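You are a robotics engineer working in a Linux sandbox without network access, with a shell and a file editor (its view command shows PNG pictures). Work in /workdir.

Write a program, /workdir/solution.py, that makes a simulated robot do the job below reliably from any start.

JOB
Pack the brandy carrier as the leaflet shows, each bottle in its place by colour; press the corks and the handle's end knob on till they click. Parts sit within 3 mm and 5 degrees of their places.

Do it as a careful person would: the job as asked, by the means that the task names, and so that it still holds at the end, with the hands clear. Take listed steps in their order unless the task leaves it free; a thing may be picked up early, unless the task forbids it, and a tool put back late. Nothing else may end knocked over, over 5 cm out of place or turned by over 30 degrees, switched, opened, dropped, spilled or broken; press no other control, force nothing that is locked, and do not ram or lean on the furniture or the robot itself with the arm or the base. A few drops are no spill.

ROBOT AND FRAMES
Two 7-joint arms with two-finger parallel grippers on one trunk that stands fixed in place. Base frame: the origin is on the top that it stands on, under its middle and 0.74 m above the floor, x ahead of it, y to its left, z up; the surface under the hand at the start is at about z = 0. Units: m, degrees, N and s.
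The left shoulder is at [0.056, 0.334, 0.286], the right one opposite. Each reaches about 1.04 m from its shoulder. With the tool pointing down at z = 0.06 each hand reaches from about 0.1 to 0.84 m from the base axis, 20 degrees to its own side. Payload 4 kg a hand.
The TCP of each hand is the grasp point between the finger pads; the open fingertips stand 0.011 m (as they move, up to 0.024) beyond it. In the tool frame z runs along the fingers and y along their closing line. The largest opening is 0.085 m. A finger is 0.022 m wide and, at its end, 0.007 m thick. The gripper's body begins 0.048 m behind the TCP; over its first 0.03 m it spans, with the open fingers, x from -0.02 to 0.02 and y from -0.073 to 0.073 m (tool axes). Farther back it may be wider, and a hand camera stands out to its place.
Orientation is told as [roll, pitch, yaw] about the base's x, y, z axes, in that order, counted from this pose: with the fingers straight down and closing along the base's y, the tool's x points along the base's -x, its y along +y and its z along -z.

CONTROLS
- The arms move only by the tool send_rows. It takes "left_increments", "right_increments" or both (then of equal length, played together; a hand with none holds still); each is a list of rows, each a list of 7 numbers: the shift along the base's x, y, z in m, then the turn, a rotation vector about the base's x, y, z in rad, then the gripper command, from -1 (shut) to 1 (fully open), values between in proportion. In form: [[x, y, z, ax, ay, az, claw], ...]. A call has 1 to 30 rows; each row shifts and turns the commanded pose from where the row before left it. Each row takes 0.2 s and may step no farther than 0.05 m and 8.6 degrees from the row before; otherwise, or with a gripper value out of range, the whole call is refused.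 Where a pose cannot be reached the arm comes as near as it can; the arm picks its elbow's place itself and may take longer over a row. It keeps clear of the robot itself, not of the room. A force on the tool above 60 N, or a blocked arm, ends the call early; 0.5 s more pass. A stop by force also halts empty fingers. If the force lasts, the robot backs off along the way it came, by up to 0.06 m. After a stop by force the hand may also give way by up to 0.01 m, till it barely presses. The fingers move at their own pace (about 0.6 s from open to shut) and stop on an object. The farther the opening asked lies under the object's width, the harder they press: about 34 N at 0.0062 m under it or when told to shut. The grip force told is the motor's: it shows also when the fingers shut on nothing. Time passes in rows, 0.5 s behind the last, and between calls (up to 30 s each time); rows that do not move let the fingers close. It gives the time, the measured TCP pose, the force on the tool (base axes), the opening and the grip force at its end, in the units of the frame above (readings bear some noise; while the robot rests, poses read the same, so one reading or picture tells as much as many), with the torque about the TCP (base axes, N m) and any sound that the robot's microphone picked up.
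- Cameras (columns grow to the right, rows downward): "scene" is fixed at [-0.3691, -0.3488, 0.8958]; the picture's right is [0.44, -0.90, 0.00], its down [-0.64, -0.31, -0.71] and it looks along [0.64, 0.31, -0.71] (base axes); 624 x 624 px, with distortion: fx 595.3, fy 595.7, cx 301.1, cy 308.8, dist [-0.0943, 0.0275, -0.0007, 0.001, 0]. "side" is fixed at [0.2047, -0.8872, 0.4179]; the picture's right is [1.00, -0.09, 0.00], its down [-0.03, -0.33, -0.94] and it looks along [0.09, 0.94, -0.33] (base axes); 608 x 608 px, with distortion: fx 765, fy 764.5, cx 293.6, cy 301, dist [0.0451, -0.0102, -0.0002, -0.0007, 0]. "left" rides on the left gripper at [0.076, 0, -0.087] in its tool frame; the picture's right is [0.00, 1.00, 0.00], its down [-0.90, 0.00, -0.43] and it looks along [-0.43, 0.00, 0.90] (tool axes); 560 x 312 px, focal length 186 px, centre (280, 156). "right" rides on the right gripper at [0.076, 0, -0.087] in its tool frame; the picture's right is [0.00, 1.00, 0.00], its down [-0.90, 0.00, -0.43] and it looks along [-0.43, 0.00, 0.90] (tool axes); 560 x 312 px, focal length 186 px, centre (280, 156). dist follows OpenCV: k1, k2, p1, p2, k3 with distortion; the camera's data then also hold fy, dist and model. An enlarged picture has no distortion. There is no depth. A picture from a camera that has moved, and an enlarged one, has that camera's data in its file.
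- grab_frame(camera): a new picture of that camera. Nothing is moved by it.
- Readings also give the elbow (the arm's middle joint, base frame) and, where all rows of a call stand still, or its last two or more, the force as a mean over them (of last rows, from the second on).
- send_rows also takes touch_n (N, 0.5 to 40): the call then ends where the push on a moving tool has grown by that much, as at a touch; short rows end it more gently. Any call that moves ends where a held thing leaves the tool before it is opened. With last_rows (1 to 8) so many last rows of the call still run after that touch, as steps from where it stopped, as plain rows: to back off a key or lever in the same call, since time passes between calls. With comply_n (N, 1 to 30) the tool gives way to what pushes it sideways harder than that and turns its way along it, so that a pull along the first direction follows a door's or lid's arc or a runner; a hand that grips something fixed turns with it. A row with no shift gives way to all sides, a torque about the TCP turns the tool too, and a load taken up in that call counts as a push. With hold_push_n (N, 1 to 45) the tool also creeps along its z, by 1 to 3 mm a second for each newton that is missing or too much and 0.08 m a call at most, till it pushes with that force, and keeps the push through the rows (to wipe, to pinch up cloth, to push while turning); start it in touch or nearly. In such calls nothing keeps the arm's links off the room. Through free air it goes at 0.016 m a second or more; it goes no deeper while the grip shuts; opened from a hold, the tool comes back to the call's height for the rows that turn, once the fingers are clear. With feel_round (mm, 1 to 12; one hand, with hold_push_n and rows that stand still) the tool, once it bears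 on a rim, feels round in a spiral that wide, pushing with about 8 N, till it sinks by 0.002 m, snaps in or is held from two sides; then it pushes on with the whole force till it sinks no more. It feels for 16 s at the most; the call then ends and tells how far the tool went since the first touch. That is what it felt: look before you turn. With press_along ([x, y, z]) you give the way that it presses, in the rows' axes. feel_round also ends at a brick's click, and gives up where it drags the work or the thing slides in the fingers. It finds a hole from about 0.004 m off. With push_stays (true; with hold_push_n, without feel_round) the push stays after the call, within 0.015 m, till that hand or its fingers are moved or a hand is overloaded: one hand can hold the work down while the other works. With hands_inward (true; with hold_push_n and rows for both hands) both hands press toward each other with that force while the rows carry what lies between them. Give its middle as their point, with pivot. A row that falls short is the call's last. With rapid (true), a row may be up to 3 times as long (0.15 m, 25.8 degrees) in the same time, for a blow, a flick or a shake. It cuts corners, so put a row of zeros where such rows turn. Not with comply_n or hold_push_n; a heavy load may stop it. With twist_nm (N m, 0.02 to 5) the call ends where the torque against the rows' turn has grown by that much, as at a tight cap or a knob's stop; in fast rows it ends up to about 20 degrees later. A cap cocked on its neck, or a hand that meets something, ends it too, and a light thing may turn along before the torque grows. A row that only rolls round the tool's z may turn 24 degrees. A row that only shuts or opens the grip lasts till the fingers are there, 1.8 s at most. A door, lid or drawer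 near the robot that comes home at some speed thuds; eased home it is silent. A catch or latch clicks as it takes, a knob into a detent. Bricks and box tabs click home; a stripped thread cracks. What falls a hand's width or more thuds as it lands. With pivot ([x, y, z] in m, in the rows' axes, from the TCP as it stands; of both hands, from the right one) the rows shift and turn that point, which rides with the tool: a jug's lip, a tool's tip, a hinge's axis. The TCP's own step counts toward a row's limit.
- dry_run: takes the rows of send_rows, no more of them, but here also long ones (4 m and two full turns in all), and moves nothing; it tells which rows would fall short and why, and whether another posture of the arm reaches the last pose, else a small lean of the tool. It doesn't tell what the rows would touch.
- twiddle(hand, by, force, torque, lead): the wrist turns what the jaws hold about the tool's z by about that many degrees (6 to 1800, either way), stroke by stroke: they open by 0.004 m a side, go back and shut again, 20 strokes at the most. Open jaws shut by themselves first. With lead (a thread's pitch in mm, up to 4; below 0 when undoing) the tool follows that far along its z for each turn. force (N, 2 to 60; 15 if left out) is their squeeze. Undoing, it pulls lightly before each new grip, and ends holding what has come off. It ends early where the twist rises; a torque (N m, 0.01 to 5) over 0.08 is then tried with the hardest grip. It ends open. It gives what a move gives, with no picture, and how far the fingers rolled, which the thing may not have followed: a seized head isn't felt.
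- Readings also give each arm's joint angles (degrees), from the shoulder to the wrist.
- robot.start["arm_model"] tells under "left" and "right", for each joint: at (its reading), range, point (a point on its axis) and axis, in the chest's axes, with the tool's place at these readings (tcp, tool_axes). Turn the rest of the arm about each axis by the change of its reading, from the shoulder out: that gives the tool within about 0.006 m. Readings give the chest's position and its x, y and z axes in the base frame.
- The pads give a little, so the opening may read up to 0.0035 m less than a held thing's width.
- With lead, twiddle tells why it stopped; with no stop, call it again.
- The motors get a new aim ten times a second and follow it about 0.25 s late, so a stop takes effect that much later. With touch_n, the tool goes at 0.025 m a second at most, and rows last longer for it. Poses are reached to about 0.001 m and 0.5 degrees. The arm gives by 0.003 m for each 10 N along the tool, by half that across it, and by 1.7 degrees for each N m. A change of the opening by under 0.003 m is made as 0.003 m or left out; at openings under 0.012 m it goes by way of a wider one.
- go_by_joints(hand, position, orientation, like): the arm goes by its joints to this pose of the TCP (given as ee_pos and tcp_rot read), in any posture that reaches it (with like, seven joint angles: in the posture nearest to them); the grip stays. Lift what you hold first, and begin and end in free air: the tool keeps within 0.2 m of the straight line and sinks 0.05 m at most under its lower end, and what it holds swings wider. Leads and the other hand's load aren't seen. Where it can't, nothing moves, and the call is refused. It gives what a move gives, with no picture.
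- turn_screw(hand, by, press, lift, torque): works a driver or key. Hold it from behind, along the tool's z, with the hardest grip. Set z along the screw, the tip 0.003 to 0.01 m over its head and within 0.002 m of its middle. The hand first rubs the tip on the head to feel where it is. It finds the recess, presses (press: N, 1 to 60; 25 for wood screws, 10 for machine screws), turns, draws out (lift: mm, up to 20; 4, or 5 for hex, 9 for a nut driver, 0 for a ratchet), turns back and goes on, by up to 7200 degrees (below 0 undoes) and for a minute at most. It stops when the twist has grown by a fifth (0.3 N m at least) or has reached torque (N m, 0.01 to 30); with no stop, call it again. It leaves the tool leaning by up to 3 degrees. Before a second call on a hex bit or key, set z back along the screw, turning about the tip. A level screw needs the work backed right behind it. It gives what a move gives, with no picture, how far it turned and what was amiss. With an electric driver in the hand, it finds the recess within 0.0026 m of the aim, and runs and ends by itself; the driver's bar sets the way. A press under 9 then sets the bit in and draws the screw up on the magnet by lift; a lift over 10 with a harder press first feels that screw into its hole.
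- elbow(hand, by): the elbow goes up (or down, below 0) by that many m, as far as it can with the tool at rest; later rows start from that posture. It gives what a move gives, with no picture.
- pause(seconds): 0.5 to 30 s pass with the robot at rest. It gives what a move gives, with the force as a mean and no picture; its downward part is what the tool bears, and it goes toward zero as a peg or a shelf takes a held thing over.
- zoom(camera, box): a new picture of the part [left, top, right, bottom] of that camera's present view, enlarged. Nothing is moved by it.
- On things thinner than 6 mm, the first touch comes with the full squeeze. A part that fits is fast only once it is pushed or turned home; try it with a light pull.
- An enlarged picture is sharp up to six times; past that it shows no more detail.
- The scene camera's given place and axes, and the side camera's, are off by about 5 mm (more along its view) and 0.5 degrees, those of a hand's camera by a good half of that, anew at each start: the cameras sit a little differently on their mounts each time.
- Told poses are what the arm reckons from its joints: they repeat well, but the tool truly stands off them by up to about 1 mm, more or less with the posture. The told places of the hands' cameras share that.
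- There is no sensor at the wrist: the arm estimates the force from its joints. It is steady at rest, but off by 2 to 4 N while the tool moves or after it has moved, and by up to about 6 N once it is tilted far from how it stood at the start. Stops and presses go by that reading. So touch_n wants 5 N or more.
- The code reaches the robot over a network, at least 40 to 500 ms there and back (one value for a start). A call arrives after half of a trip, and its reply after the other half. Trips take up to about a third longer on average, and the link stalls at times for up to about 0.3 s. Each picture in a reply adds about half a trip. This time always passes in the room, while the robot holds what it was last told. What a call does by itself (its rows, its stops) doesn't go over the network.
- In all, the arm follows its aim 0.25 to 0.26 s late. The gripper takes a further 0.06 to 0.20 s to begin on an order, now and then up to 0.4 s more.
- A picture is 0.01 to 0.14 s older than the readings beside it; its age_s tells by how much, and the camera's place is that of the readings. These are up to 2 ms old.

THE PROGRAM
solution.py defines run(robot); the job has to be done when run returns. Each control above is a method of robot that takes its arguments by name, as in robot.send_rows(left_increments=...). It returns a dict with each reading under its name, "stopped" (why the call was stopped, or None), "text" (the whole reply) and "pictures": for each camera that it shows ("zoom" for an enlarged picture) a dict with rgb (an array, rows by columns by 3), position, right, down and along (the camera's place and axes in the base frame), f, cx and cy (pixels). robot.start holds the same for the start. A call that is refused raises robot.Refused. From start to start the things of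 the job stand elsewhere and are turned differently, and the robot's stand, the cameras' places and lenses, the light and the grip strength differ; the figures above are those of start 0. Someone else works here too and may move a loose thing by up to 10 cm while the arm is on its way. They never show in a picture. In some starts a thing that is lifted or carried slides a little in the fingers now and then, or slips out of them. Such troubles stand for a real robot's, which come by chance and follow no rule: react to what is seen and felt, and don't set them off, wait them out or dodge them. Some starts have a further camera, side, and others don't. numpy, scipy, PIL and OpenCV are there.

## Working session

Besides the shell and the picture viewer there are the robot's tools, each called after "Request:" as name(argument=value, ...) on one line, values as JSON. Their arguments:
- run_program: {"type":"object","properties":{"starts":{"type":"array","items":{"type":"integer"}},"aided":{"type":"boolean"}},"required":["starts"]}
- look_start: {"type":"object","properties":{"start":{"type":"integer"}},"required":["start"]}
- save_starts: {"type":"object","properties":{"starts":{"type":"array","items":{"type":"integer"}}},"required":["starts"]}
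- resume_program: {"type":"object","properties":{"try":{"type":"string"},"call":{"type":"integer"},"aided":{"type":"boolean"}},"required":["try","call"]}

Start 0 reads:
time: 0.0
left_ee_pos: [0.4494, 0.3063, 0.3114]
left_tcp_rot: [-0.1, -0.1, -0.1]
left_force: [0.0, 0.0, 0.0]
left_ft_torque: [0.0, 0.0, 0.0]
left_grip_width: 0.0851
left_grip_force: 0.0
left_joint angles: [-46.6, 29.4, -77.7, 91.0, 28.8, 83.0, 146.9]
left_elbow: [0.1911, 0.483, 0.6558]
right_ee_pos: [0.3699, -0.0691, 0.372]
right_tcp_rot: [0.0, 0.0, 0.0]
right_force: [0.0, 0.0, 0.0]
right_ft_torque: [0.0, 0.0, 0.0]
right_grip_width: 0.0851
right_grip_force: 0.0
right_joint angles: [39.1, 12.5, -1.0, 80.2, 0.2, 87.3, 139.8]
right_elbow: [0.134, -0.2769, 0.697]
chest position: [-0.0, -0.0001, 0.2858]
chest axes: [[1.0, -0.0002, 0.0], [0.0002, 1.0, 0.0], [0.0, 0.0, 1.0]]
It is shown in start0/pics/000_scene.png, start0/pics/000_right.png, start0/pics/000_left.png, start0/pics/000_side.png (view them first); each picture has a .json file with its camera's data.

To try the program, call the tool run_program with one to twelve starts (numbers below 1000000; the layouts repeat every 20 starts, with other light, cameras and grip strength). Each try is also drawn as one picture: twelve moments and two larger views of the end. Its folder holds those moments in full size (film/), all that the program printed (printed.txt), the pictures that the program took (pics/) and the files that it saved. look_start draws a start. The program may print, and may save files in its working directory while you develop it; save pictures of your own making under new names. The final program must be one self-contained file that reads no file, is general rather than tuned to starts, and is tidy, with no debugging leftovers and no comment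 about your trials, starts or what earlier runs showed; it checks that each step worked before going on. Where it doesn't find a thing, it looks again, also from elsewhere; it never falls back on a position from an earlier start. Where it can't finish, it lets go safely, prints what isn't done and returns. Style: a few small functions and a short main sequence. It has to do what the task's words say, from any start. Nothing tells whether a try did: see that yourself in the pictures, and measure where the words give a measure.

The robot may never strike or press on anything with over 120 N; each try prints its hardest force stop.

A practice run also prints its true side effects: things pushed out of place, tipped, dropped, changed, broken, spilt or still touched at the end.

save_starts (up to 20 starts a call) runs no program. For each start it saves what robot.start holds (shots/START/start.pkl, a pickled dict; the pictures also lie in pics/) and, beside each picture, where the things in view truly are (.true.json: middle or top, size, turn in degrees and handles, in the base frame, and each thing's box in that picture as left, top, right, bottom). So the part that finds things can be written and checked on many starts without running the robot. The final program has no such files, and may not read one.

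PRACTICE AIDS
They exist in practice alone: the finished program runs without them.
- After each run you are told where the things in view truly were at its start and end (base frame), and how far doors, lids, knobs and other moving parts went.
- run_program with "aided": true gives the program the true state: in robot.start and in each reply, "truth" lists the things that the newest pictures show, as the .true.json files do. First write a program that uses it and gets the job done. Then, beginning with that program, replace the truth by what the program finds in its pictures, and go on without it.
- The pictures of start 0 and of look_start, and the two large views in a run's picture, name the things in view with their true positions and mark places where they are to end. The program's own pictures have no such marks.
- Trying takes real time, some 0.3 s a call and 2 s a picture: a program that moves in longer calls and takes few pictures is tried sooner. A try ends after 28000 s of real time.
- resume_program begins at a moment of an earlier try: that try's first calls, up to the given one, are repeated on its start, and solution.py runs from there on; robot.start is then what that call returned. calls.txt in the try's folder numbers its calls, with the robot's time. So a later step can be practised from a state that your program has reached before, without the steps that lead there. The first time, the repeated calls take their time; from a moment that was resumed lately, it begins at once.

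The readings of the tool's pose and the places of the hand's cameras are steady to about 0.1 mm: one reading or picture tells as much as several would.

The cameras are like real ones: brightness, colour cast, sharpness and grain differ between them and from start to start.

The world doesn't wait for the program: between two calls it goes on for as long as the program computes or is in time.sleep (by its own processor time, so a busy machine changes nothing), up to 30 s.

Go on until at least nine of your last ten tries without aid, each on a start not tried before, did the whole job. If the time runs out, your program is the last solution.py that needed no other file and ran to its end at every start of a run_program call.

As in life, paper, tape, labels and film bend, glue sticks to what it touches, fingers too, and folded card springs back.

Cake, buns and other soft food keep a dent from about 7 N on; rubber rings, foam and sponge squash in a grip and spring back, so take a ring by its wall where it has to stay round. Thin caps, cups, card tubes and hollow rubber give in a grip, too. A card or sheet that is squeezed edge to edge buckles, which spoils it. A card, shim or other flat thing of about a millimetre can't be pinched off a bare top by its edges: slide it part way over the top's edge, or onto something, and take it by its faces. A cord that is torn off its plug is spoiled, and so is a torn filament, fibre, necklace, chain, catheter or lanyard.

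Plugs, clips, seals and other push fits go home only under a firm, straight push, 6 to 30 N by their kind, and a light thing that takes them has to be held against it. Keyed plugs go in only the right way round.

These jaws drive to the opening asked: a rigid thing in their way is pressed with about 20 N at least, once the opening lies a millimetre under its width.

```bash
cd /workdir; ls -laR . | head -60; cat start0/pics/*.json; nproc; free -g; python3 -V
```

```text
.:
total 16
drwxr-xr-x  4 agent agent 4096 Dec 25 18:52 .
drwxr-xr-x 22 root  root  4096 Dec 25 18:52 ..
drwxr-xr-x  2 agent agent 4096 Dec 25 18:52 pics
drwxr-xr-x  3 agent agent 4096 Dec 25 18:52 start0

./pics:
total 8
drwxr-xr-x 2 agent agent 4096 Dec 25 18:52 .
drwxr-xr-x 4 agent agent 4096 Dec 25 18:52 ..

./start0:
total 12
drwxr-xr-x 3 agent agent 4096 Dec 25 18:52 .
drwxr-xr-x 4 agent agent 4096 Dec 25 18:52 ..
drwxr-xr-x 2 agent agent 4096 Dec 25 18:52 pics

./start0/pics:
total 1716
drwxr-xr-x 2 agent agent   4096 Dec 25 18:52 .
drwxr-xr-x 3 agent agent   4096 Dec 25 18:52 ..
-rw-r--r-- 1 agent agent    195 Jan  1  1970 000_left.json
-rw-r--r-- 1 agent agent 303298 Jan  1  1970 000_left.png
-rw-r--r-- 1 agent agent    195 Jan  1  1970 000_right.json
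-rw-r--r-- 1 agent agent 308323 Jan  1  1970 000_right.png
-rw-r--r-- 1 agent agent    277 Jan  1  1970 000_scene.json
-rw-r--r-- 1 agent agent 602373 Jan  1  1970 000_scene.png
-rw-r--r-- 1 agent agent    277 Jan  1  1970 000_side.json
-rw-r--r-- 1 agent agent 504081 Jan  1  1970 000_side.png
{"position": [0.3729, 0.3072, 0.398], "right": [0.0008, 1.0, 0.0002], "down": [0.9029, -0.0008, 0.4299], "along": [0.4299, -0.0001, -0.9029], "f": 186.2, "cx": 280.0, "cy": 156.0, "age_s": 0.099}{"position": [0.2932, -0.0689, 0.4602], "right": [0.0007, 1.0, 0.002], "down": [0.9036, -0.0015, 0.4283], "along": [0.4283, 0.0016, -0.9036], "f": 186.2, "cx": 280.0, "cy": 156.0, "age_s": 0.088}{"position": [-0.3691, -0.3488, 0.8958], "right": [0.4363, -0.8998, 0.0], "down": [-0.6371, -0.3089, -0.7062], "along": [0.6354, 0.3081, -0.708], "f": 595.3, "cx": 301.1, "cy": 308.8, "fy": 595.7, "dist": [-0.0943, 0.0275, -0.0007, 0.001, 0], "model": "radial", "age_s": 0.087}{"position": [0.2047, -0.8872, 0.4179], "right": [0.9957, -0.0924, 0.0], "down": [-0.0309, -0.3334, -0.9423], "along": [0.087, 0.9382, -0.3349], "f": 765.0, "cx": 293.6, "cy": 301.0, "fy": 764.5, "dist": [0.0451, -0.0102, -0.0002, -0.0007, 0], "model": "radial", "age_s": 0.08}2
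               total        used        free      shared  buff/cache   available
Mem:               3           0           3           0           0           3
Swap:              0           0           0
Python 3.13.15
```

View /workdir/start0/pics/000_scene.png

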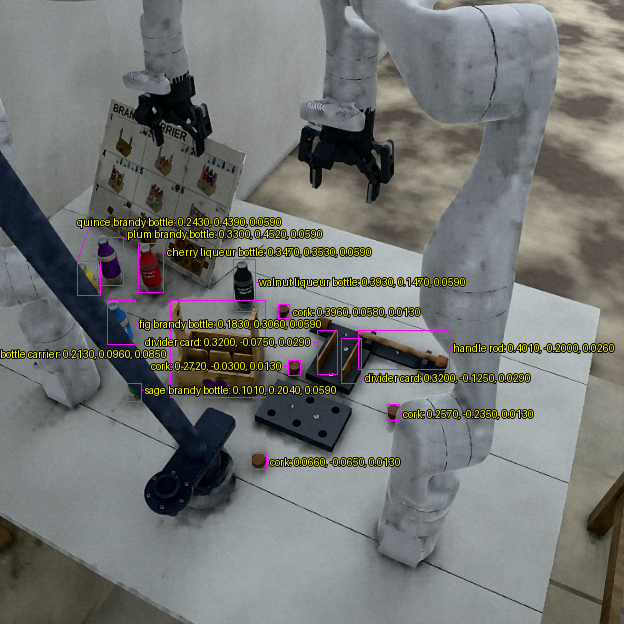

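View /workdir/start0/pics/000_right.png

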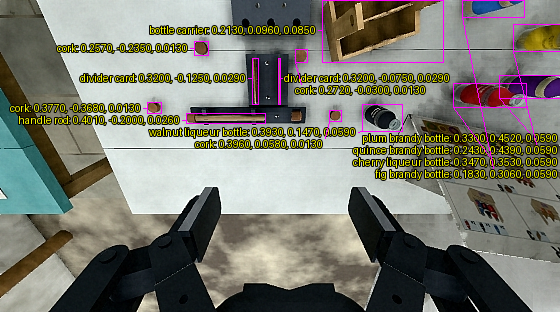

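View /workdir/start0/pics/000_left.png

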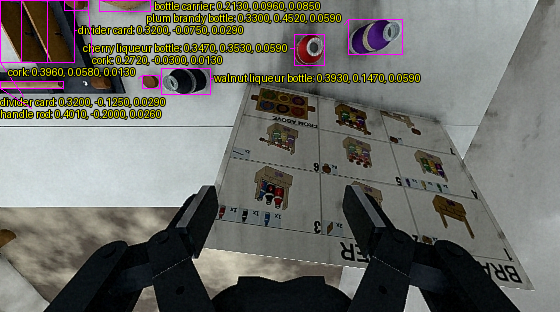

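View /workdir/start0/pics/000_side.png

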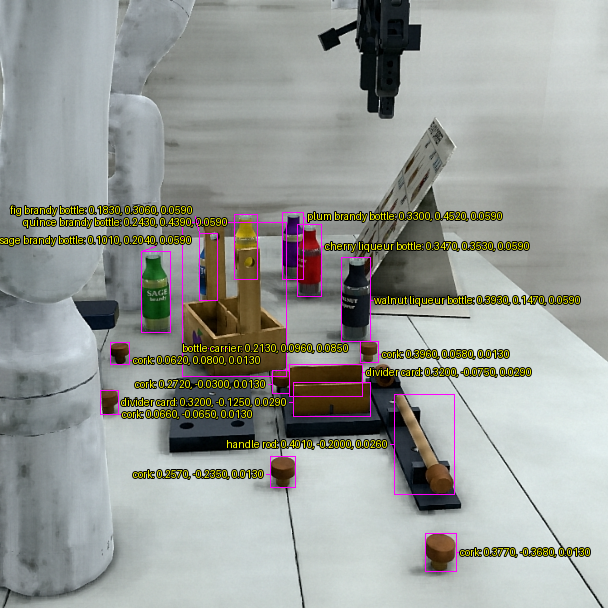

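Request:
save_starts(starts=[0,1,2,3,4,5,6,7,8,9,10,11,12,13,14,15,16,17,18,19])

```text
shots/0: start.pkl, pics/000_scene.true.json, pics/000_right.true.json, pics/000_left.true.json, pics/000_side.true.json
shots/1: start.pkl, pics/000_scene.true.json, pics/000_right.true.json, pics/000_left.true.json, pics/000_side.true.json
shots/2: start.pkl, pics/000_scene.true.json, pics/000_right.true.json, pics/000_left.true.json, pics/000_side.true.json
shots/3: start.pkl, pics/000_scene.true.json, pics/000_right.true.json, pics/000_left.true.json, pics/000_side.true.json
shots/4: start.pkl, pics/000_scene.true.json, pics/000_right.true.json, pics/000_left.true.json, pics/000_side.true.json
shots/5: start.pkl, pics/000_scene.true.json, pics/000_right.true.json, pics/000_left.true.json, pics/000_side.true.json
shots/6: start.pkl, pics/000_scene.true.json, pics/000_right.true.json, pics/000_left.true.json, pics/000_side.true.json
shots/7: start.pkl, pics/000_scene.true.json, pics/000_right.true.json, pics/000_left.true.json, pics/000_side.true.json
shots/8: start.pkl, pics/000_scene.true.json, pics/000_right.true.json, pics/000_left.true.json, pics/000_side.true.json
shots/9: start.pkl, pics/000_scene.true.json, pics/000_right.true.json, pics/000_left.true.json, pics/000_side.true.json
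shots/10: start.pkl, pics/000_scene.true.json, pics/000_right.true.json, pics/000_left.true.json, pics/000_side.true.json
shots/11: start.pkl, pics/000_scene.true.json, pics/000_right.true.json, pics/000_left.true.json, pics/000_side.true.json
shots/12: start.pkl, pics/000_scene.true.json, pics/000_right.true.json, pics/000_left.true.json, pics/000_side.true.json
shots/13: start.pkl, pics/000_scene.true.json, pics/000_right.true.json, pics/000_left.true.json, pics/000_side.true.json
shots/14: start.pkl, pics/000_scene.true.json, pics/000_right.true.json, pics/000_left.true.json, pics/000_side.true.json
shots/15: start.pkl, pics/000_scene.true.json, pics/000_right.true.json, pics/000_left.true.json, pics/000_side.true.json
shots/16: start.pkl, pics/000_scene.true.json, pics/000_right.true.json, pics/000_left.true.json, pics/000_side.true.json
shots/17: start.pkl, pics/000_scene.true.json, pics/000_right.true.json, pics/000_left.true.json, pics/000_side.true.json
shots/18: start.pkl, pics/000_scene.true.json, pics/000_right.true.json, pics/000_left.true.json, pics/000_side.true.json
shots/19: start.pkl, pics/000_scene.true.json, pics/000_right.true.json, pics/000_left.true.json, pics/000_side.true.json
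```

```bash
cd /workdir; ls shots/0 shots/0/pics; python3 -c "
import json,pickle
for c in ['scene','side']:
  d=json.load(open(f'shots/0/pics/000_{c}.true.json'))
  for t in (d if isinstance(d,list) else d.items()): print(t)
s=pickle.load(open('shots/0/start.pkl','rb'))
for k,v in s.items():
  if k!='pictures': print(k,v)
print({k:(v.keys()) for k,v in s['pictures'].items()})
"; pip list 2>/dev/null
```

```text
shots/0:
pics
start.pkl

shots/0/pics:
000_left.json
000_left.png
000_left.true.json
000_right.json
000_right.png
000_right.true.json
000_scene.json
000_scene.png
000_scene.true.json
000_side.json
000_side.png
000_side.true.json
('time_s', 0.0)
('things', [{'name': 'bottle carrier', 'centre': [0.213, 0.096, 0.085], 'size': [0.148, 0.099, 0.169], 'yaw': -72.0, 'tilt': 0, 'foot_top_z': [0.0, 0.169], 'box': [170, 300, 265, 397]}, {'name': 'divider card', 'centre': [0.32, -0.075, 0.029], 'size': [0.086, 0.003, 0.05], 'yaw': 0.0, 'tilt': 0, 'foot_top_z': [0.004, 0.054], 'box': [317, 330, 337, 374]}, {'name': 'divider card', 'centre': [0.32, -0.125, 0.029], 'size': [0.086, 0.003, 0.05], 'yaw': 0.0, 'tilt': 0, 'foot_top_z': [0.004, 0.054], 'box': [341, 338, 361, 383]}, {'name': 'plum brandy bottle', 'centre': [0.33, 0.452, 0.059], 'size': [0.04, 0.04, 0.118], 'yaw': -128.0, 'tilt': 0, 'foot_top_z': [0.0, 0.118], 'box': [97, 237, 123, 285]}, {'name': 'quince brandy bottle', 'centre': [0.243, 0.439, 0.059], 'size': [0.04, 0.04, 0.118], 'yaw': 46.0, 'tilt': 0, 'foot_top_z': [0.0, 0.118], 'box': [77, 261, 100, 295]}, {'name': 'sage brandy bottle', 'centre': [0.101, 0.204, 0.059], 'size': [0.04, 0.04, 0.118], 'yaw': 18.0, 'tilt': 0, 'foot_top_z': [0.0, 0.118], 'box': [127, 383, 141, 401]}, {'name': 'cherry liqueur bottle', 'centre': [0.347, 0.353, 0.059], 'size': [0.04, 0.04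, 0.118], 'yaw': -63.0, 'tilt': 0, 'foot_top_z': [0.0, 0.118], 'box': [138, 243, 163, 292]}, {'name': 'walnut liqueur bottle', 'centre': [0.393, 0.147, 0.059], 'size': [0.04, 0.04, 0.118], 'yaw': -49.0, 'tilt': 0, 'foot_top_z': [0.0, 0.118], 'box': [233, 259, 255, 311]}, {'name': 'fig brandy bottle', 'centre': [0.183, 0.306, 0.059], 'size': [0.04, 0.04, 0.118], 'yaw': -41.0, 'tilt': 0, 'foot_top_z': [0.0, 0.118], 'box': [107, 300, 135, 344]}, {'name': 'handle rod', 'centre': [0.401, -0.2, 0.026], 'size': [0.022, 0.022, 0.181], 'yaw': 0.0, 'tilt': 90, 'foot_top_z': [0.014, 0.038], 'box': [358, 330, 449, 369]}, {'name': 'cork', 'centre': [0.062, 0.08, 0.013], 'size': [0.024, 0.024, 0.025], 'yaw': 35.0, 'tilt': 0, 'foot_top_z': [0.0, 0.025]}, {'name': 'cork', 'centre': [0.272, -0.03, 0.013], 'size': [0.024, 0.024, 0.025], 'yaw': -87.0, 'tilt': 0, 'foot_top_z': [0.0, 0.025], 'box': [288, 360, 300, 375]}, {'name': 'cork', 'centre': [0.377, -0.368, 0.013], 'size': [0.024, 0.024, 0.025], 'yaw': 68.0, 'tilt': 0, 'foot_top_z': [0.0, 0.025]}, {'name': 'cork', 'centre': [0.396, 0.058, 0.013], 'size': [0.024, 0.024, 0.025], 'yaw': -163.0, 'tilt': 0, 'foot_top_z': [0.0, 0.025], 'box': [278, 304, 289, 318]}, {'name': 'cork', 'centre': [0.257, -0.235, 0.013], 'size': [0.024, 0.024, 0.025], 'yaw': -28.0, 'tilt': 0, 'foot_top_z': [0.0, 0.025], 'box': [387, 404, 399, 420]}, {'name': 'cork', 'centre': [0.066, -0.065, 0.013], 'size': [0.024, 0.024, 0.025], 'yaw': 93.0, 'tilt': 0, 'foot_top_z': [0.0, 0.025], 'box': [251, 453, 266, 469]}])
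('time_s', 0.0)
('things', [{'name': 'bottle carrier', 'centre': [0.213, 0.096, 0.085], 'size': [0.148, 0.099, 0.169], 'yaw': -72.0, 'tilt': 0, 'foot_top_z': [0.0, 0.169], 'box': [182, 222, 286, 376]}, {'name': 'divider card', 'centre': [0.32, -0.075, 0.029], 'size': [0.086, 0.003, 0.05], 'yaw': 0.0, 'tilt': 0, 'foot_top_z': [0.004, 0.054], 'box': [289, 364, 362, 396]}, {'name': 'divider card', 'centre': [0.32, -0.125, 0.029], 'size': [0.086, 0.003, 0.05], 'yaw': 0.0, 'tilt': 0, 'foot_top_z': [0.004, 0.054], 'box': [293, 382, 370, 416]}, {'name': 'plum brandy bottle', 'centre': [0.33, 0.452, 0.059], 'size': [0.04, 0.04, 0.118], 'yaw': -128.0, 'tilt': 0, 'foot_top_z': [0.0, 0.118], 'box': [282, 212, 303, 279]}, {'name': 'quince brandy bottle', 'centre': [0.243, 0.439, 0.059], 'size': [0.04, 0.04, 0.118], 'yaw': 46.0, 'tilt': 0, 'foot_top_z': [0.0, 0.118], 'box': [234, 214, 257, 279]}, {'name': 'sage brandy bottle', 'centre': [0.101, 0.204, 0.059], 'size': [0.04, 0.04, 0.118], 'yaw': 18.0, 'tilt': 0, 'foot_top_z': [0.0, 0.118], 'box': [141, 251, 170, 332]}, {'name': 'cherry liqueur bottle', 'centre': [0.347, 0.353, 0.059], 'size': [0.04, 0.04, 0.118], 'yaw': -63.0, 'tilt': 0, 'foot_top_z': [0.0, 0.118], 'box': [297, 224, 321, 296]}, {'name': 'walnut liqueur bottle', 'centre': [0.393, 0.147, 0.059], 'size': [0.04, 0.04, 0.118], 'yaw': -49.0, 'tilt': 0, 'foot_top_z': [0.0, 0.118], 'box': [341, 257, 370, 341]}, {'name': 'fig brandy bottle', 'centre': [0.183, 0.306, 0.059], 'size': [0.04, 0.04, 0.118], 'yaw': -41.0, 'tilt': 0, 'foot_top_z': [0.0, 0.118], 'box': [199, 233, 217, 300]}, {'name': 'handle rod', 'centre': [0.401, -0.2, 0.026], 'size': [0.022, 0.022, 0.181], 'yaw': 0.0, 'tilt': 90, 'foot_top_z': [0.014, 0.038], 'box': [394, 394, 454, 494]}, {'name': 'cork', 'centre':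 [0.062, 0.08, 0.013], 'size': [0.024, 0.024, 0.025], 'yaw': 35.0, 'tilt': 0, 'foot_top_z': [0.0, 0.025], 'box': [110, 342, 129, 364]}, {'name': 'cork', 'centre': [0.272, -0.03, 0.013], 'size': [0.024, 0.024, 0.025], 'yaw': -87.0, 'tilt': 0, 'foot_top_z': [0.0, 0.025], 'box': [272, 370, 289, 393]}, {'name': 'cork', 'centre': [0.377, -0.368, 0.013], 'size': [0.024, 0.024, 0.025], 'yaw': 68.0, 'tilt': 0, 'foot_top_z': [0.0, 0.025], 'box': [425, 533, 456, 571]}, {'name': 'cork', 'centre': [0.396, 0.058, 0.013], 'size': [0.024, 0.024, 0.025], 'yaw': -163.0, 'tilt': 0, 'foot_top_z': [0.0, 0.025], 'box': [360, 341, 378, 362]}, {'name': 'cork', 'centre': [0.257, -0.235, 0.013], 'size': [0.024, 0.024, 0.025], 'yaw': -28.0, 'tilt': 0, 'foot_top_z': [0.0, 0.025], 'box': [270, 456, 295, 487]}, {'name': 'cork', 'centre': [0.066, -0.065, 0.013], 'size': [0.024, 0.024, 0.025], 'yaw': 93.0, 'tilt': 0, 'foot_top_z': [0.0, 0.025], 'box': [100, 390, 118, 414]}])
stopped None
text time: 0.0
left_ee_pos: [0.4494, 0.3063, 0.3114]
left_tcp_rot: [-0.1, -0.1, -0.1]
left_force: [0.0, 0.0, 0.0]
left_ft_torque: [0.0, 0.0, 0.0]
left_grip_width: 0.0851
left_grip_force: 0.0
left_joint angles: [-46.6, 29.4, -77.7, 91.0, 28.8, 83.0, 146.9]
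left_elbow: [0.1911, 0.483, 0.6558]
right_ee_pos: [0.3699, -0.0691, 0.372]
right_tcp_rot: [0.0, 0.0, 0.0]
right_force: [0.0, 0.0, 0.0]
right_ft_torque: [0.0, 0.0, 0.0]
right_grip_width: 0.0851
right_grip_force: 0.0
right_joint angles: [39.1, 12.5, -1.0, 80.2, 0.2, 87.3, 139.8]
right_elbow: [0.134, -0.2769, 0.697]
chest position: [-0.0, -0.0001, 0.2858]
chest axes: [[1.0, -0.0002, 0.0], [0.0002, 1.0, 0.0], [0.0, 0.0, 1.0]]
time 0.0
left_ee_pos [0.4494, 0.3063, 0.3114]
left_tcp_rot [-0.1, -0.1, -0.1]
left_force [0.0, 0.0, 0.0]
left_ft_torque [0.0, 0.0, 0.0]
left_grip_width 0.0851
left_grip_force 0.0
left_joint angles [-46.6, 29.4, -77.7, 91.0, 28.8, 83.0, 146.9]
left_elbow [0.1911, 0.483, 0.6558]
right_ee_pos [0.3699, -0.0691, 0.372]
right_tcp_rot [0.0, 0.0, 0.0]
right_force [0.0, 0.0, 0.0]
right_ft_torque [0.0, 0.0, 0.0]
right_grip_width 0.0851
right_grip_force 0.0
right_joint angles [39.1, 12.5, -1.0, 80.2, 0.2, 87.3, 139.8]
right_elbow [0.134, -0.2769, 0.697]
chest position [-0.0, -0.0001, 0.2858]
chest axes [[1.0, -0.0002, 0.0], [0.0002, 1.0, 0.0], [0.0, 0.0, 1.0]]
arm_model {'left': {'at': [-46.55, 29.37, -77.69, 91.01, 28.82, 82.96, 146.88], 'range': [[-175.0, 175.0], [-126.0, 126.0], [-175.0, 175.0], [2.0, 145.0], [-175.0, 175.0], [-117.0, 117.0], [-175.0, 175.0]], 'point': [[0.06, 0.33, -0.1283], [0.0561, 0.3337, 0.0], [0.1224, 0.413, 0.1834], [0.1906, 0.483, 0.3698], [0.3611, 0.3649, 0.3478], [0.449, 0.3072, 0.3351], [0.4492, 0.3068, 0.1677]], 'axis': [[0.0, 0.0, -1.0], [-0.726, 0.6877, 0.0], [0.3373, 0.356, 0.8715], [0.4308, 0.7648, -0.4791], [0.831, -0.5432, -0.1199], [0.5471, 0.8371, -0.0006], [0.0019, -0.002, -1.0]], 'slides': [False, False, False, False, False, False, False], 'tcp': [0.4495, 0.3065, 0.0256], 'tool_axes': [[-1.0, 0.0009, -0.0019], [0.0009, 1.0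, -0.002], [0.0019, -0.002, -1.0]]}, 'right': {'at': [39.11, 12.52, -1.03, 80.21, 0.22, 87.27, 139.85], 'range': [[-175.0, 175.0], [-126.0, 126.0], [-175.0, 175.0], [2.0, 145.0], [-175.0, 175.0], [-117.0, 117.0], [-175.0, 175.0]], 'point': [[0.06, -0.33, -0.1283], [0.0634, -0.3342, 0.0], [0.1028, -0.3103, 0.2054], [0.1341, -0.2767, 0.4108], [0.2892, -0.1376, 0.4009], [0.37, -0.0693, 0.3959], [0.3699, -0.0691, 0.2284]], 'axis': [[0.0, 0.0, 1.0], [-0.6308, 0.7759, 0.0], [-0.1682, -0.1368, -0.9762], [-0.6444, 0.7647, 0.0039], [-0.7637, -0.6438, 0.0476], [-0.6445, 0.7646, 0.0001], [0.0, -0.0001, 1.0]], 'slides': [False, False, False, False, False, False, False], 'tcp': [0.3699, -0.0691, 0.0864], 'tool_axes': [[-1.0, 0.0004, 0.0], [0.0004, 1.0, 0.0001], [0.0, 0.0001, -1.0]]}}
{'scene': dict_keys(['position', 'right', 'down', 'along', 'f', 'cx', 'cy', 'fy', 'dist', 'model', 'age_s', 'rgb']), 'right': dict_keys(['position', 'right', 'down', 'along', 'f', 'cx', 'cy', 'age_s', 'rgb']), 'left': dict_keys(['position', 'right', 'down', 'along', 'f', 'cx', 'cy', 'age_s', 'rgb']), 'side': dict_keys(['position', 'right', 'down', 'along', 'f', 'cx', 'cy', 'fy', 'dist', 'model', 'age_s', 'rgb'])}
```

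```bash
cd /workdir; mkdir -p tmp; cat > tmp/m.py <<'E'
import json,pickle,numpy as np,cv2
from PIL import Image
for s in range(20):
    th={}
    import os
    out=[]
    for c in ['scene','side','left','right']:
        p=f'shots/{s}/pics/000_{c}.true.json'
        if os.path.exists(p):
            for t in json.load(open(p))['things']:
                th[(t['name'],tuple(t['centre']))]=t
    st=pickle.load(open(f'shots/{s}/start.pkl','rb'))
    print('---',s,list(st['pictures']),st['left_ee_pos'],st['right_ee_pos'],st['left_tcp_rot'],st['right_tcp_rot'], st['pictures']['scene']['position'])
    for k,t in sorted(th.items()): print('  ',t['name'],t['centre'],t['size'],t['yaw'],t['tilt'])
E
python3 tmp/m.py | head -150
python3 -c "
from PIL import Image
for g in range(4):
  W=Image.new('RGB',(624*3,624*2))
  for i in range(6):
    s=g*6+i
    if s<20: W.paste(Image.open(f'shots/{s}/pics/000_scene.png').resize((624,624)),((i%3)*624,(i//3)*624))
  W.save(f'tmp/sc{g}.png')
"
```

```text
--- 0 ['scene', 'right', 'left', 'side'] [0.4494, 0.3063, 0.3114] [0.3699, -0.0691, 0.372] [-0.1, -0.1, -0.1] [0.0, 0.0, 0.0] [-0.3691 -0.3488  0.8958]
   bottle carrier [0.213, 0.096, 0.085] [0.148, 0.099, 0.169] -72.0 0
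   cherry liqueur bottle [0.347, 0.353, 0.059] [0.04, 0.04, 0.118] -63.0 0
   cork [0.062, 0.08, 0.013] [0.024, 0.024, 0.025] 35.0 0
   cork [0.066, -0.065, 0.013] [0.024, 0.024, 0.025] 93.0 0
   cork [0.257, -0.235, 0.013] [0.024, 0.024, 0.025] -28.0 0
   cork [0.272, -0.03, 0.013] [0.024, 0.024, 0.025] -87.0 0
   cork [0.377, -0.368, 0.013] [0.024, 0.024, 0.025] 68.0 0
   cork [0.396, 0.058, 0.013] [0.024, 0.024, 0.025] -163.0 0
   divider card [0.32, -0.125, 0.029] [0.086, 0.003, 0.05] 0.0 0
   divider card [0.32, -0.075, 0.029] [0.086, 0.003, 0.05] 0.0 0
   fig brandy bottle [0.183, 0.306, 0.059] [0.04, 0.04, 0.118] -41.0 0
   handle rod [0.401, -0.2, 0.026] [0.022, 0.022, 0.181] 0.0 90
   plum brandy bottle [0.33, 0.452, 0.059] [0.04, 0.04, 0.118] -128.0 0
   quince brandy bottle [0.243, 0.439, 0.059] [0.04, 0.04, 0.118] 46.0 0
   sage brandy bottle [0.101, 0.204, 0.059] [0.04, 0.04, 0.118] 18.0 0
   walnut liqueur bottle [0.393, 0.147, 0.059] [0.04, 0.04, 0.118] -49.0 0
--- 1 ['scene', 'right', 'left', 'side'] [0.4407, 0.1287, 0.2954] [0.4274, -0.1689, 0.3584] [0.0, 0.1, -0.1] [0.0, 0.0, 0.0] [-0.0922  0.0053  0.8058]
   bottle carrier [0.262, 0.061, 0.085] [0.148, 0.099, 0.169] 1.0 0
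   cherry liqueur bottle [0.446, 0.201, 0.059] [0.04, 0.04, 0.118] -24.0 0
   cork [0.091, -0.117, 0.013] [0.024, 0.024, 0.025] -156.0 0
   cork [0.286, 0.185, 0.013] [0.024, 0.024, 0.025] -36.0 0
   cork [0.327, -0.38, 0.013] [0.024, 0.024, 0.025] -126.0 0
   cork [0.368, -0.022, 0.013] [0.024, 0.024, 0.025] 112.0 0
   cork [0.381, -0.269, 0.013] [0.024, 0.024, 0.025] -155.0 0
   cork [0.415, 0.064, 0.013] [0.024, 0.024, 0.025] -16.0 0
   divider card [0.42, -0.175, 0.029] [0.086, 0.003, 0.05] 0.0 0
   divider card [0.42, -0.125, 0.029] [0.086, 0.003, 0.05] 0.0 0
   fig brandy bottle [0.386, 0.289, 0.059] [0.04, 0.04, 0.118] 158.0 0
   handle rod [0.501, -0.25, 0.026] [0.022, 0.022, 0.181] 0.0 90
   plum brandy bottle [0.497, 0.393, 0.059] [0.04, 0.04, 0.118] -100.0 0
   quince brandy bottle [0.34, 0.437, 0.059] [0.04, 0.04, 0.118] 61.0 0
   sage brandy bottle [0.3, 0.277, 0.059] [0.04, 0.04, 0.118] 66.0 0
   walnut liqueur bottle [0.439, 0.121, 0.059] [0.04, 0.04, 0.118] 165.0 0
--- 2 ['scene', 'right', 'left', 'side'] [0.428, 0.3355, 0.313] [0.3711, -0.0571, 0.3164] [0.0, -0.1, 0.1] [-0.1, 0.0, 0.1] [ 0.9922 -0.7214  0.9918]
   bottle carrier [0.379, 0.031, 0.085] [0.148, 0.099, 0.169] -92.0 0
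   cherry liqueur bottle [0.34, 0.285, 0.059] [0.04, 0.04, 0.118] -75.0 0
   cork [0.134, -0.212, 0.013] [0.024, 0.024, 0.025] 26.0 0
   cork [0.192, -0.218, 0.013] [0.024, 0.024, 0.025] -26.0 0
   cork [0.221, 0.093, 0.013] [0.024, 0.024, 0.025] 17.0 0
   cork [0.331, -0.277, 0.013] [0.024, 0.024, 0.025] -113.0 0
   cork [0.499, -0.021, 0.013] [0.024, 0.024, 0.025] -110.0 0
   cork [0.638, -0.167, 0.013] [0.024, 0.024, 0.025] -155.0 0
   divider card [0.42, -0.175, 0.029] [0.086, 0.003, 0.05] 0.0 0
   divider card [0.42, -0.125, 0.029] [0.086, 0.003, 0.05] 0.0 0
   fig brandy bottle [0.173, 0.273, 0.059] [0.04, 0.04, 0.118] -71.0 0
   handle rod [0.501, -0.25, 0.026] [0.022, 0.022, 0.181] 0.0 90
   plum brandy bottle [0.431, 0.362, 0.059] [0.04, 0.04, 0.118] 115.0 0
   quince brandy bottle [0.288, 0.35, 0.059] [0.04, 0.04, 0.118] 172.0 0
   sage brandy bottle [0.305, 0.203, 0.059] [0.04, 0.04, 0.118] 36.0 0
   walnut liqueur bottle [0.444, 0.195, 0.059] [0.04, 0.04, 0.118] 112.0 0
--- 3 ['scene', 'right', 'left', 'side'] [0.4423, 0.5106, 0.3481] [0.376, 0.0121, 0.2841] [0.0, -0.1, -0.1] [0.0, 0.0, 0.0] [-0.064  -0.2329  0.9608]
   bottle carrier [0.329, 0.155, 0.085] [0.148, 0.099, 0.169] -155.0 0
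   cherry liqueur bottle [0.414, 0.466, 0.059] [0.04, 0.04, 0.118] -15.0 0
   cork [0.12, -0.151, 0.013] [0.024, 0.024, 0.025] 126.0 0
   cork [0.143, 0.04, 0.013] [0.024, 0.024, 0.025] 135.0 0
   cork [0.302, -0.216, 0.013] [0.024, 0.024, 0.025] 44.0 0
   cork [0.346, -0.143, 0.013] [0.024, 0.024, 0.025] -164.0 0
   cork [0.408, -0.211, 0.013] [0.024, 0.024, 0.025] 120.0 0
   cork [0.493, 0.094, 0.013] [0.024, 0.024, 0.025] -153.0 0
   divider card [0.42, -0.075, 0.029] [0.086, 0.003, 0.05] 0.0 0
   divider card [0.42, -0.025, 0.029] [0.086, 0.003, 0.05] 0.0 0
   fig brandy bottle [0.426, 0.372, 0.059] [0.04, 0.04, 0.118] -36.0 0
   handle rod [0.501, -0.15, 0.026] [0.022, 0.022, 0.181] 0.0 90
   plum brandy bottle [0.323, 0.603, 0.059] [0.04, 0.04, 0.118] -24.0 0
   quince brandy bottle [0.137, 0.416, 0.059] [0.04, 0.04, 0.118] -145.0 0
   sage brandy bottle [0.244, 0.335, 0.059] [0.04, 0.04, 0.118] 12.0 0
   walnut liqueur bottle [0.434, 0.272, 0.059] [0.04, 0.04, 0.118] -11.0 0
--- 4 ['scene', 'right', 'left', 'side'] [0.4579, 0.293, 0.3318] [0.5357, -0.0911, 0.2896] [0.2, 0.0, 0.0] [0.0, 0.0, 0.0] [ 0.8823 -0.2159  0.8566]
   bottle carrier [0.287, 0.117, 0.085] [0.148, 0.099, 0.169] 75.0 0
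   cherry liqueur bottle [0.505, 0.255, 0.059] [0.04, 0.04, 0.118] -106.0 0
   cork [0.162, -0.197, 0.013] [0.024, 0.024, 0.025] 44.0 0
   cork [0.163, -0.042, 0.013] [0.024, 0.024, 0.025] -98.0 0
   cork [0.252, -0.237, 0.013] [0.024, 0.024, 0.025] 26.0 0
   cork [0.345, -0.041, 0.013] [0.024, 0.024, 0.025] -85.0 0
   cork [0.383, -0.243, 0.013] [0.024, 0.024, 0.025] 144.0 0
   cork [0.435, 0.068, 0.013] [0.024, 0.024, 0.025] -18.0 0
   divider card [0.42, -0.125, 0.029] [0.086, 0.003, 0.05] 0.0 0
   divider card [0.42, -0.075, 0.029] [0.086, 0.003, 0.05] 0.0 0
   fig brandy bottle [0.304, 0.268, 0.059] [0.04, 0.04, 0.118] -79.0 0
   handle rod [0.501, -0.2, 0.026] [0.022, 0.022, 0.181] 0.0 90
   plum brandy bottle [0.455, 0.439, 0.059] [0.04, 0.04, 0.118] -137.0 0
   quince brandy bottle [0.208, 0.362, 0.059] [0.04, 0.04, 0.118] -132.0 0
   sage brandy bottle [0.217, 0.281, 0.059] [0.04, 0.04, 0.118] -82.0 0
   walnut liqueur bottle [0.525, 0.352, 0.059] [0.04, 0.04, 0.118] -156.0 0
--- 5 ['scene', 'right', 'left', 'side'] [0.4003, 0.2253, 0.2852] [0.5017, -0.209, 0.2661] [0.0, 0.0, 0.0] [0.0, -0.1, 0.0] [-0.4544 -0.907   0.9368]
   bottle carrier [0.212, 0.055, 0.085] [0.148, 0.099, 0.169] 78.0 0
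   cherry liqueur bottle [0.392, 0.215, 0.059] [0.04, 0.04, 0.118] -3.0 0
   cork [0.078, -0.148, 0.013] [0.024, 0.024, 0.025] 88.0 0
   cork [0.08, -0.035, 0.013] [0.024, 0.024, 0.025] 105.0 0
   cork [0.329, -0.313, 0.013] [0.024, 0.024, 0.025] 126.0 0
   cork [0.336, 0.07, 0.013] [0.024, 0.024, 0.025] -23.0 0
   cork [0.345, -0.034, 0.013] [0.024, 0.024, 0.025] 122.0 0
   cork [0.419, 0.049, 0.013] [0.024, 0.024, 0.025] 103.0 0
   divider card [0.37, -0.225, 0.029] [0.086, 0.003, 0.05] 0.0 0
   divider card [0.37, -0.175, 0.029] [0.086, 0.003, 0.05] 0.0 0
   fig brandy bottle [0.255, 0.216, 0.059] [0.04, 0.04, 0.118] -129.0 0
   handle rod [0.451, -0.3, 0.026] [0.022, 0.022, 0.181] 0.0 90
   plum brandy bottle [0.351, 0.329, 0.059] [0.04, 0.04, 0.118] 10.0 0
   quince brandy bottle [0.24, 0.388, 0.059] [0.04, 0.04, 0.118] -64.0 0
   sage brandy bottle [0.096, 0.07, 0.059] [0.04, 0.04, 0.118] 3.0 0
   walnut liqueur bottle [0.425, 0.151, 0.059] [0.04, 0.04, 0.118] 114.0 0
--- 6 ['scene', 'right', 'left', 'side'] [0.4286, 0.1662, 0.269] [0.5012, -0.2105, 0.2994] [0.0, 0.0, 0.0] [0.2, -0.1, -0.1] [-0.1851 -0.4808  0.952 ]
   bottle carrier [0.191, 0.042, 0.085] [0.148, 0.099, 0.169] 101.0 0
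   cherry liqueur bottle [0.341, 0.205, 0.059] [0.04, 0.04, 0.118] -100.0 0
   cork [0.055, -0.064, 0.013] [0.024, 0.024, 0.025] -163.0 0
   cork [0.093, 0.123, 0.013] [0.024, 0.024, 0.025] -48.0 0
   cork [0.124, -0.188, 0.013] [0.024, 0.024, 0.025] -23.0 0
   cork [0.288, 0.073, 0.013] [0.024, 0.024, 0.025] -180.0 0
   cork [0.307, -0.315, 0.013] [0.024, 0.024, 0.025] 159.0 0
   cork [0.447, -0.069, 0.013] [0.024, 0.024, 0.025] 156.0 0
   divider card [0.32, -0.225, 0.029] [0.086, 0.003, 0.05] 0.0 0
   divider card [0.32, -0.175, 0.029] [0.086, 0.003, 0.05] 0.0 0
   fig brandy bottle [0.257, 0.246, 0.059] [0.04, 0.04, 0.118] -72.0 0
   handle rod [0.401, -0.3, 0.026] [0.022, 0.022, 0.181] 0.0 90
   plum brandy bottle [0.332, 0.346, 0.059] [0.04, 0.04, 0.118] -142.0 0
   quince brandy bottle [0.127, 0.26, 0.059] [0.04, 0.04, 0.118] -109.0 0
   sage brandy bottle [0.184, 0.17, 0.059] [0.04, 0.04, 0.118] 155.0 0
   walnut liqueur bottle [0.343, -0.018, 0.059] [0.04, 0.04, 0.118] -87.0 0
--- 7 ['scene', 'right', 'left', 'side'] [0.4441, 0.1204, 0.2901] [0.46, -0.2891, 0.3238] [0.0, -0.1, 0.0] [0.1, 0.0, 0.1] [-0.045  -0.3995  0.8817]
   bottle carrier [0.387, -0.005, 0.085] [0.148, 0.099, 0.169] 85.0 0
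   cherry liqueur bottle [0.469, 0.258, 0.059] [0.04, 0.04, 0.118] -106.0 0
   cork [0.109, -0.146, 0.013] [0.024, 0.024, 0.025] 140.0 0
   cork [0.265, -0.065, 0.013] [0.024, 0.024, 0.025] -53.0 0
   cork [0.419, -0.361, 0.013] [0.024, 0.024, 0.025] 45.0 0
   cork [0.5, -0.075, 0.013] [0.024, 0.024, 0.025] 115.0 0
   cork [0.582, -0.181, 0.013] [0.024, 0.024, 0.025] -112.0 0
   cork [0.655, -0.116, 0.013] [0.024, 0.024, 0.025] 143.0 0
   divider card [0.42, -0.225, 0.029] [0.086, 0.003, 0.05] 0.0 0
   divider card [0.42, -0.175, 0.029] [0.086, 0.003, 0.05] 0.0 0
   fig brandy bottle [0.304, 0.134, 0.059] [0.04, 0.04, 0.118] 84.0 0
   handle rod [0.501, -0.3, 0.026] [0.022, 0.022, 0.181] 0.0 90
   plum brandy bottle [0.495, 0.333, 0.059] [0.04, 0.04, 0.118] -107.0 0
   quince brandy bottle [0.299, 0.37, 0.059] [0.04, 0.04, 0.118] 107.0 0
   sage brandy bottle [0.213, 0.028, 0.059] [0.04, 0.04, 0.118] -16.0 0
   walnut liqueur bottle [0.452, 0.119, 0.059] [0.04, 0.04, 0.118] -137.0 0
--- 8 ['scene', 'right', 'left', 'side'] [0.4152, 0.197, 0.3553] [0.434, -0.1535, 0.3539] [0.0, 0.0, 0.0] [0.0, 0.0, -0.1] [-0.47  -0.814  0.953]
   bottle carrier [0.278, -0.016, 0.085] [0.148, 0.099, 0.169] 76.0 0
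   cherry liqueur bottle [0.318, 0.307, 0.059] [0.04, 0.04, 0.118] -30.0 0
   cork [0.009, -0.093, 0.013] [0.024, 0.024, 0.025] 87.0 0
   cork [0.122, -0.03, 0.013] [0.024, 0.024, 0.025] 115.0 0
   cork [0.181, -0.023, 0.013] [0.024, 0.024, 0.025] 22.0 0
   cork [0.197, -0.279, 0.013] [0.024, 0.024, 0.025] -15.0 0
   cork [0.374, -0.015, 0.013] [0.024, 0.024, 0.025] -59.0 0
   cork [0.498, -0.224, 0.013] [0.024, 0.024, 0.025] 168.0 0
   divider card [0.32, -0.225, 0.029] [0.086, 0.003, 0.05] 0.0 0
   divider card [0.32, -0.175, 0.029] [0.086, 0.003, 0.05] 0.0 0
   fig brandy bottle [0.159, 0.122, 0.059] [0.04, 0.04, 0.118] 96.0 0
   handle rod [0.401, -0.3, 0.026] [0.022, 0.022, 0.181] 0.0 90
   plum brandy bottle [0.356, 0.388, 0.059] [0.04, 0.04, 0.118] -177.0 0
```

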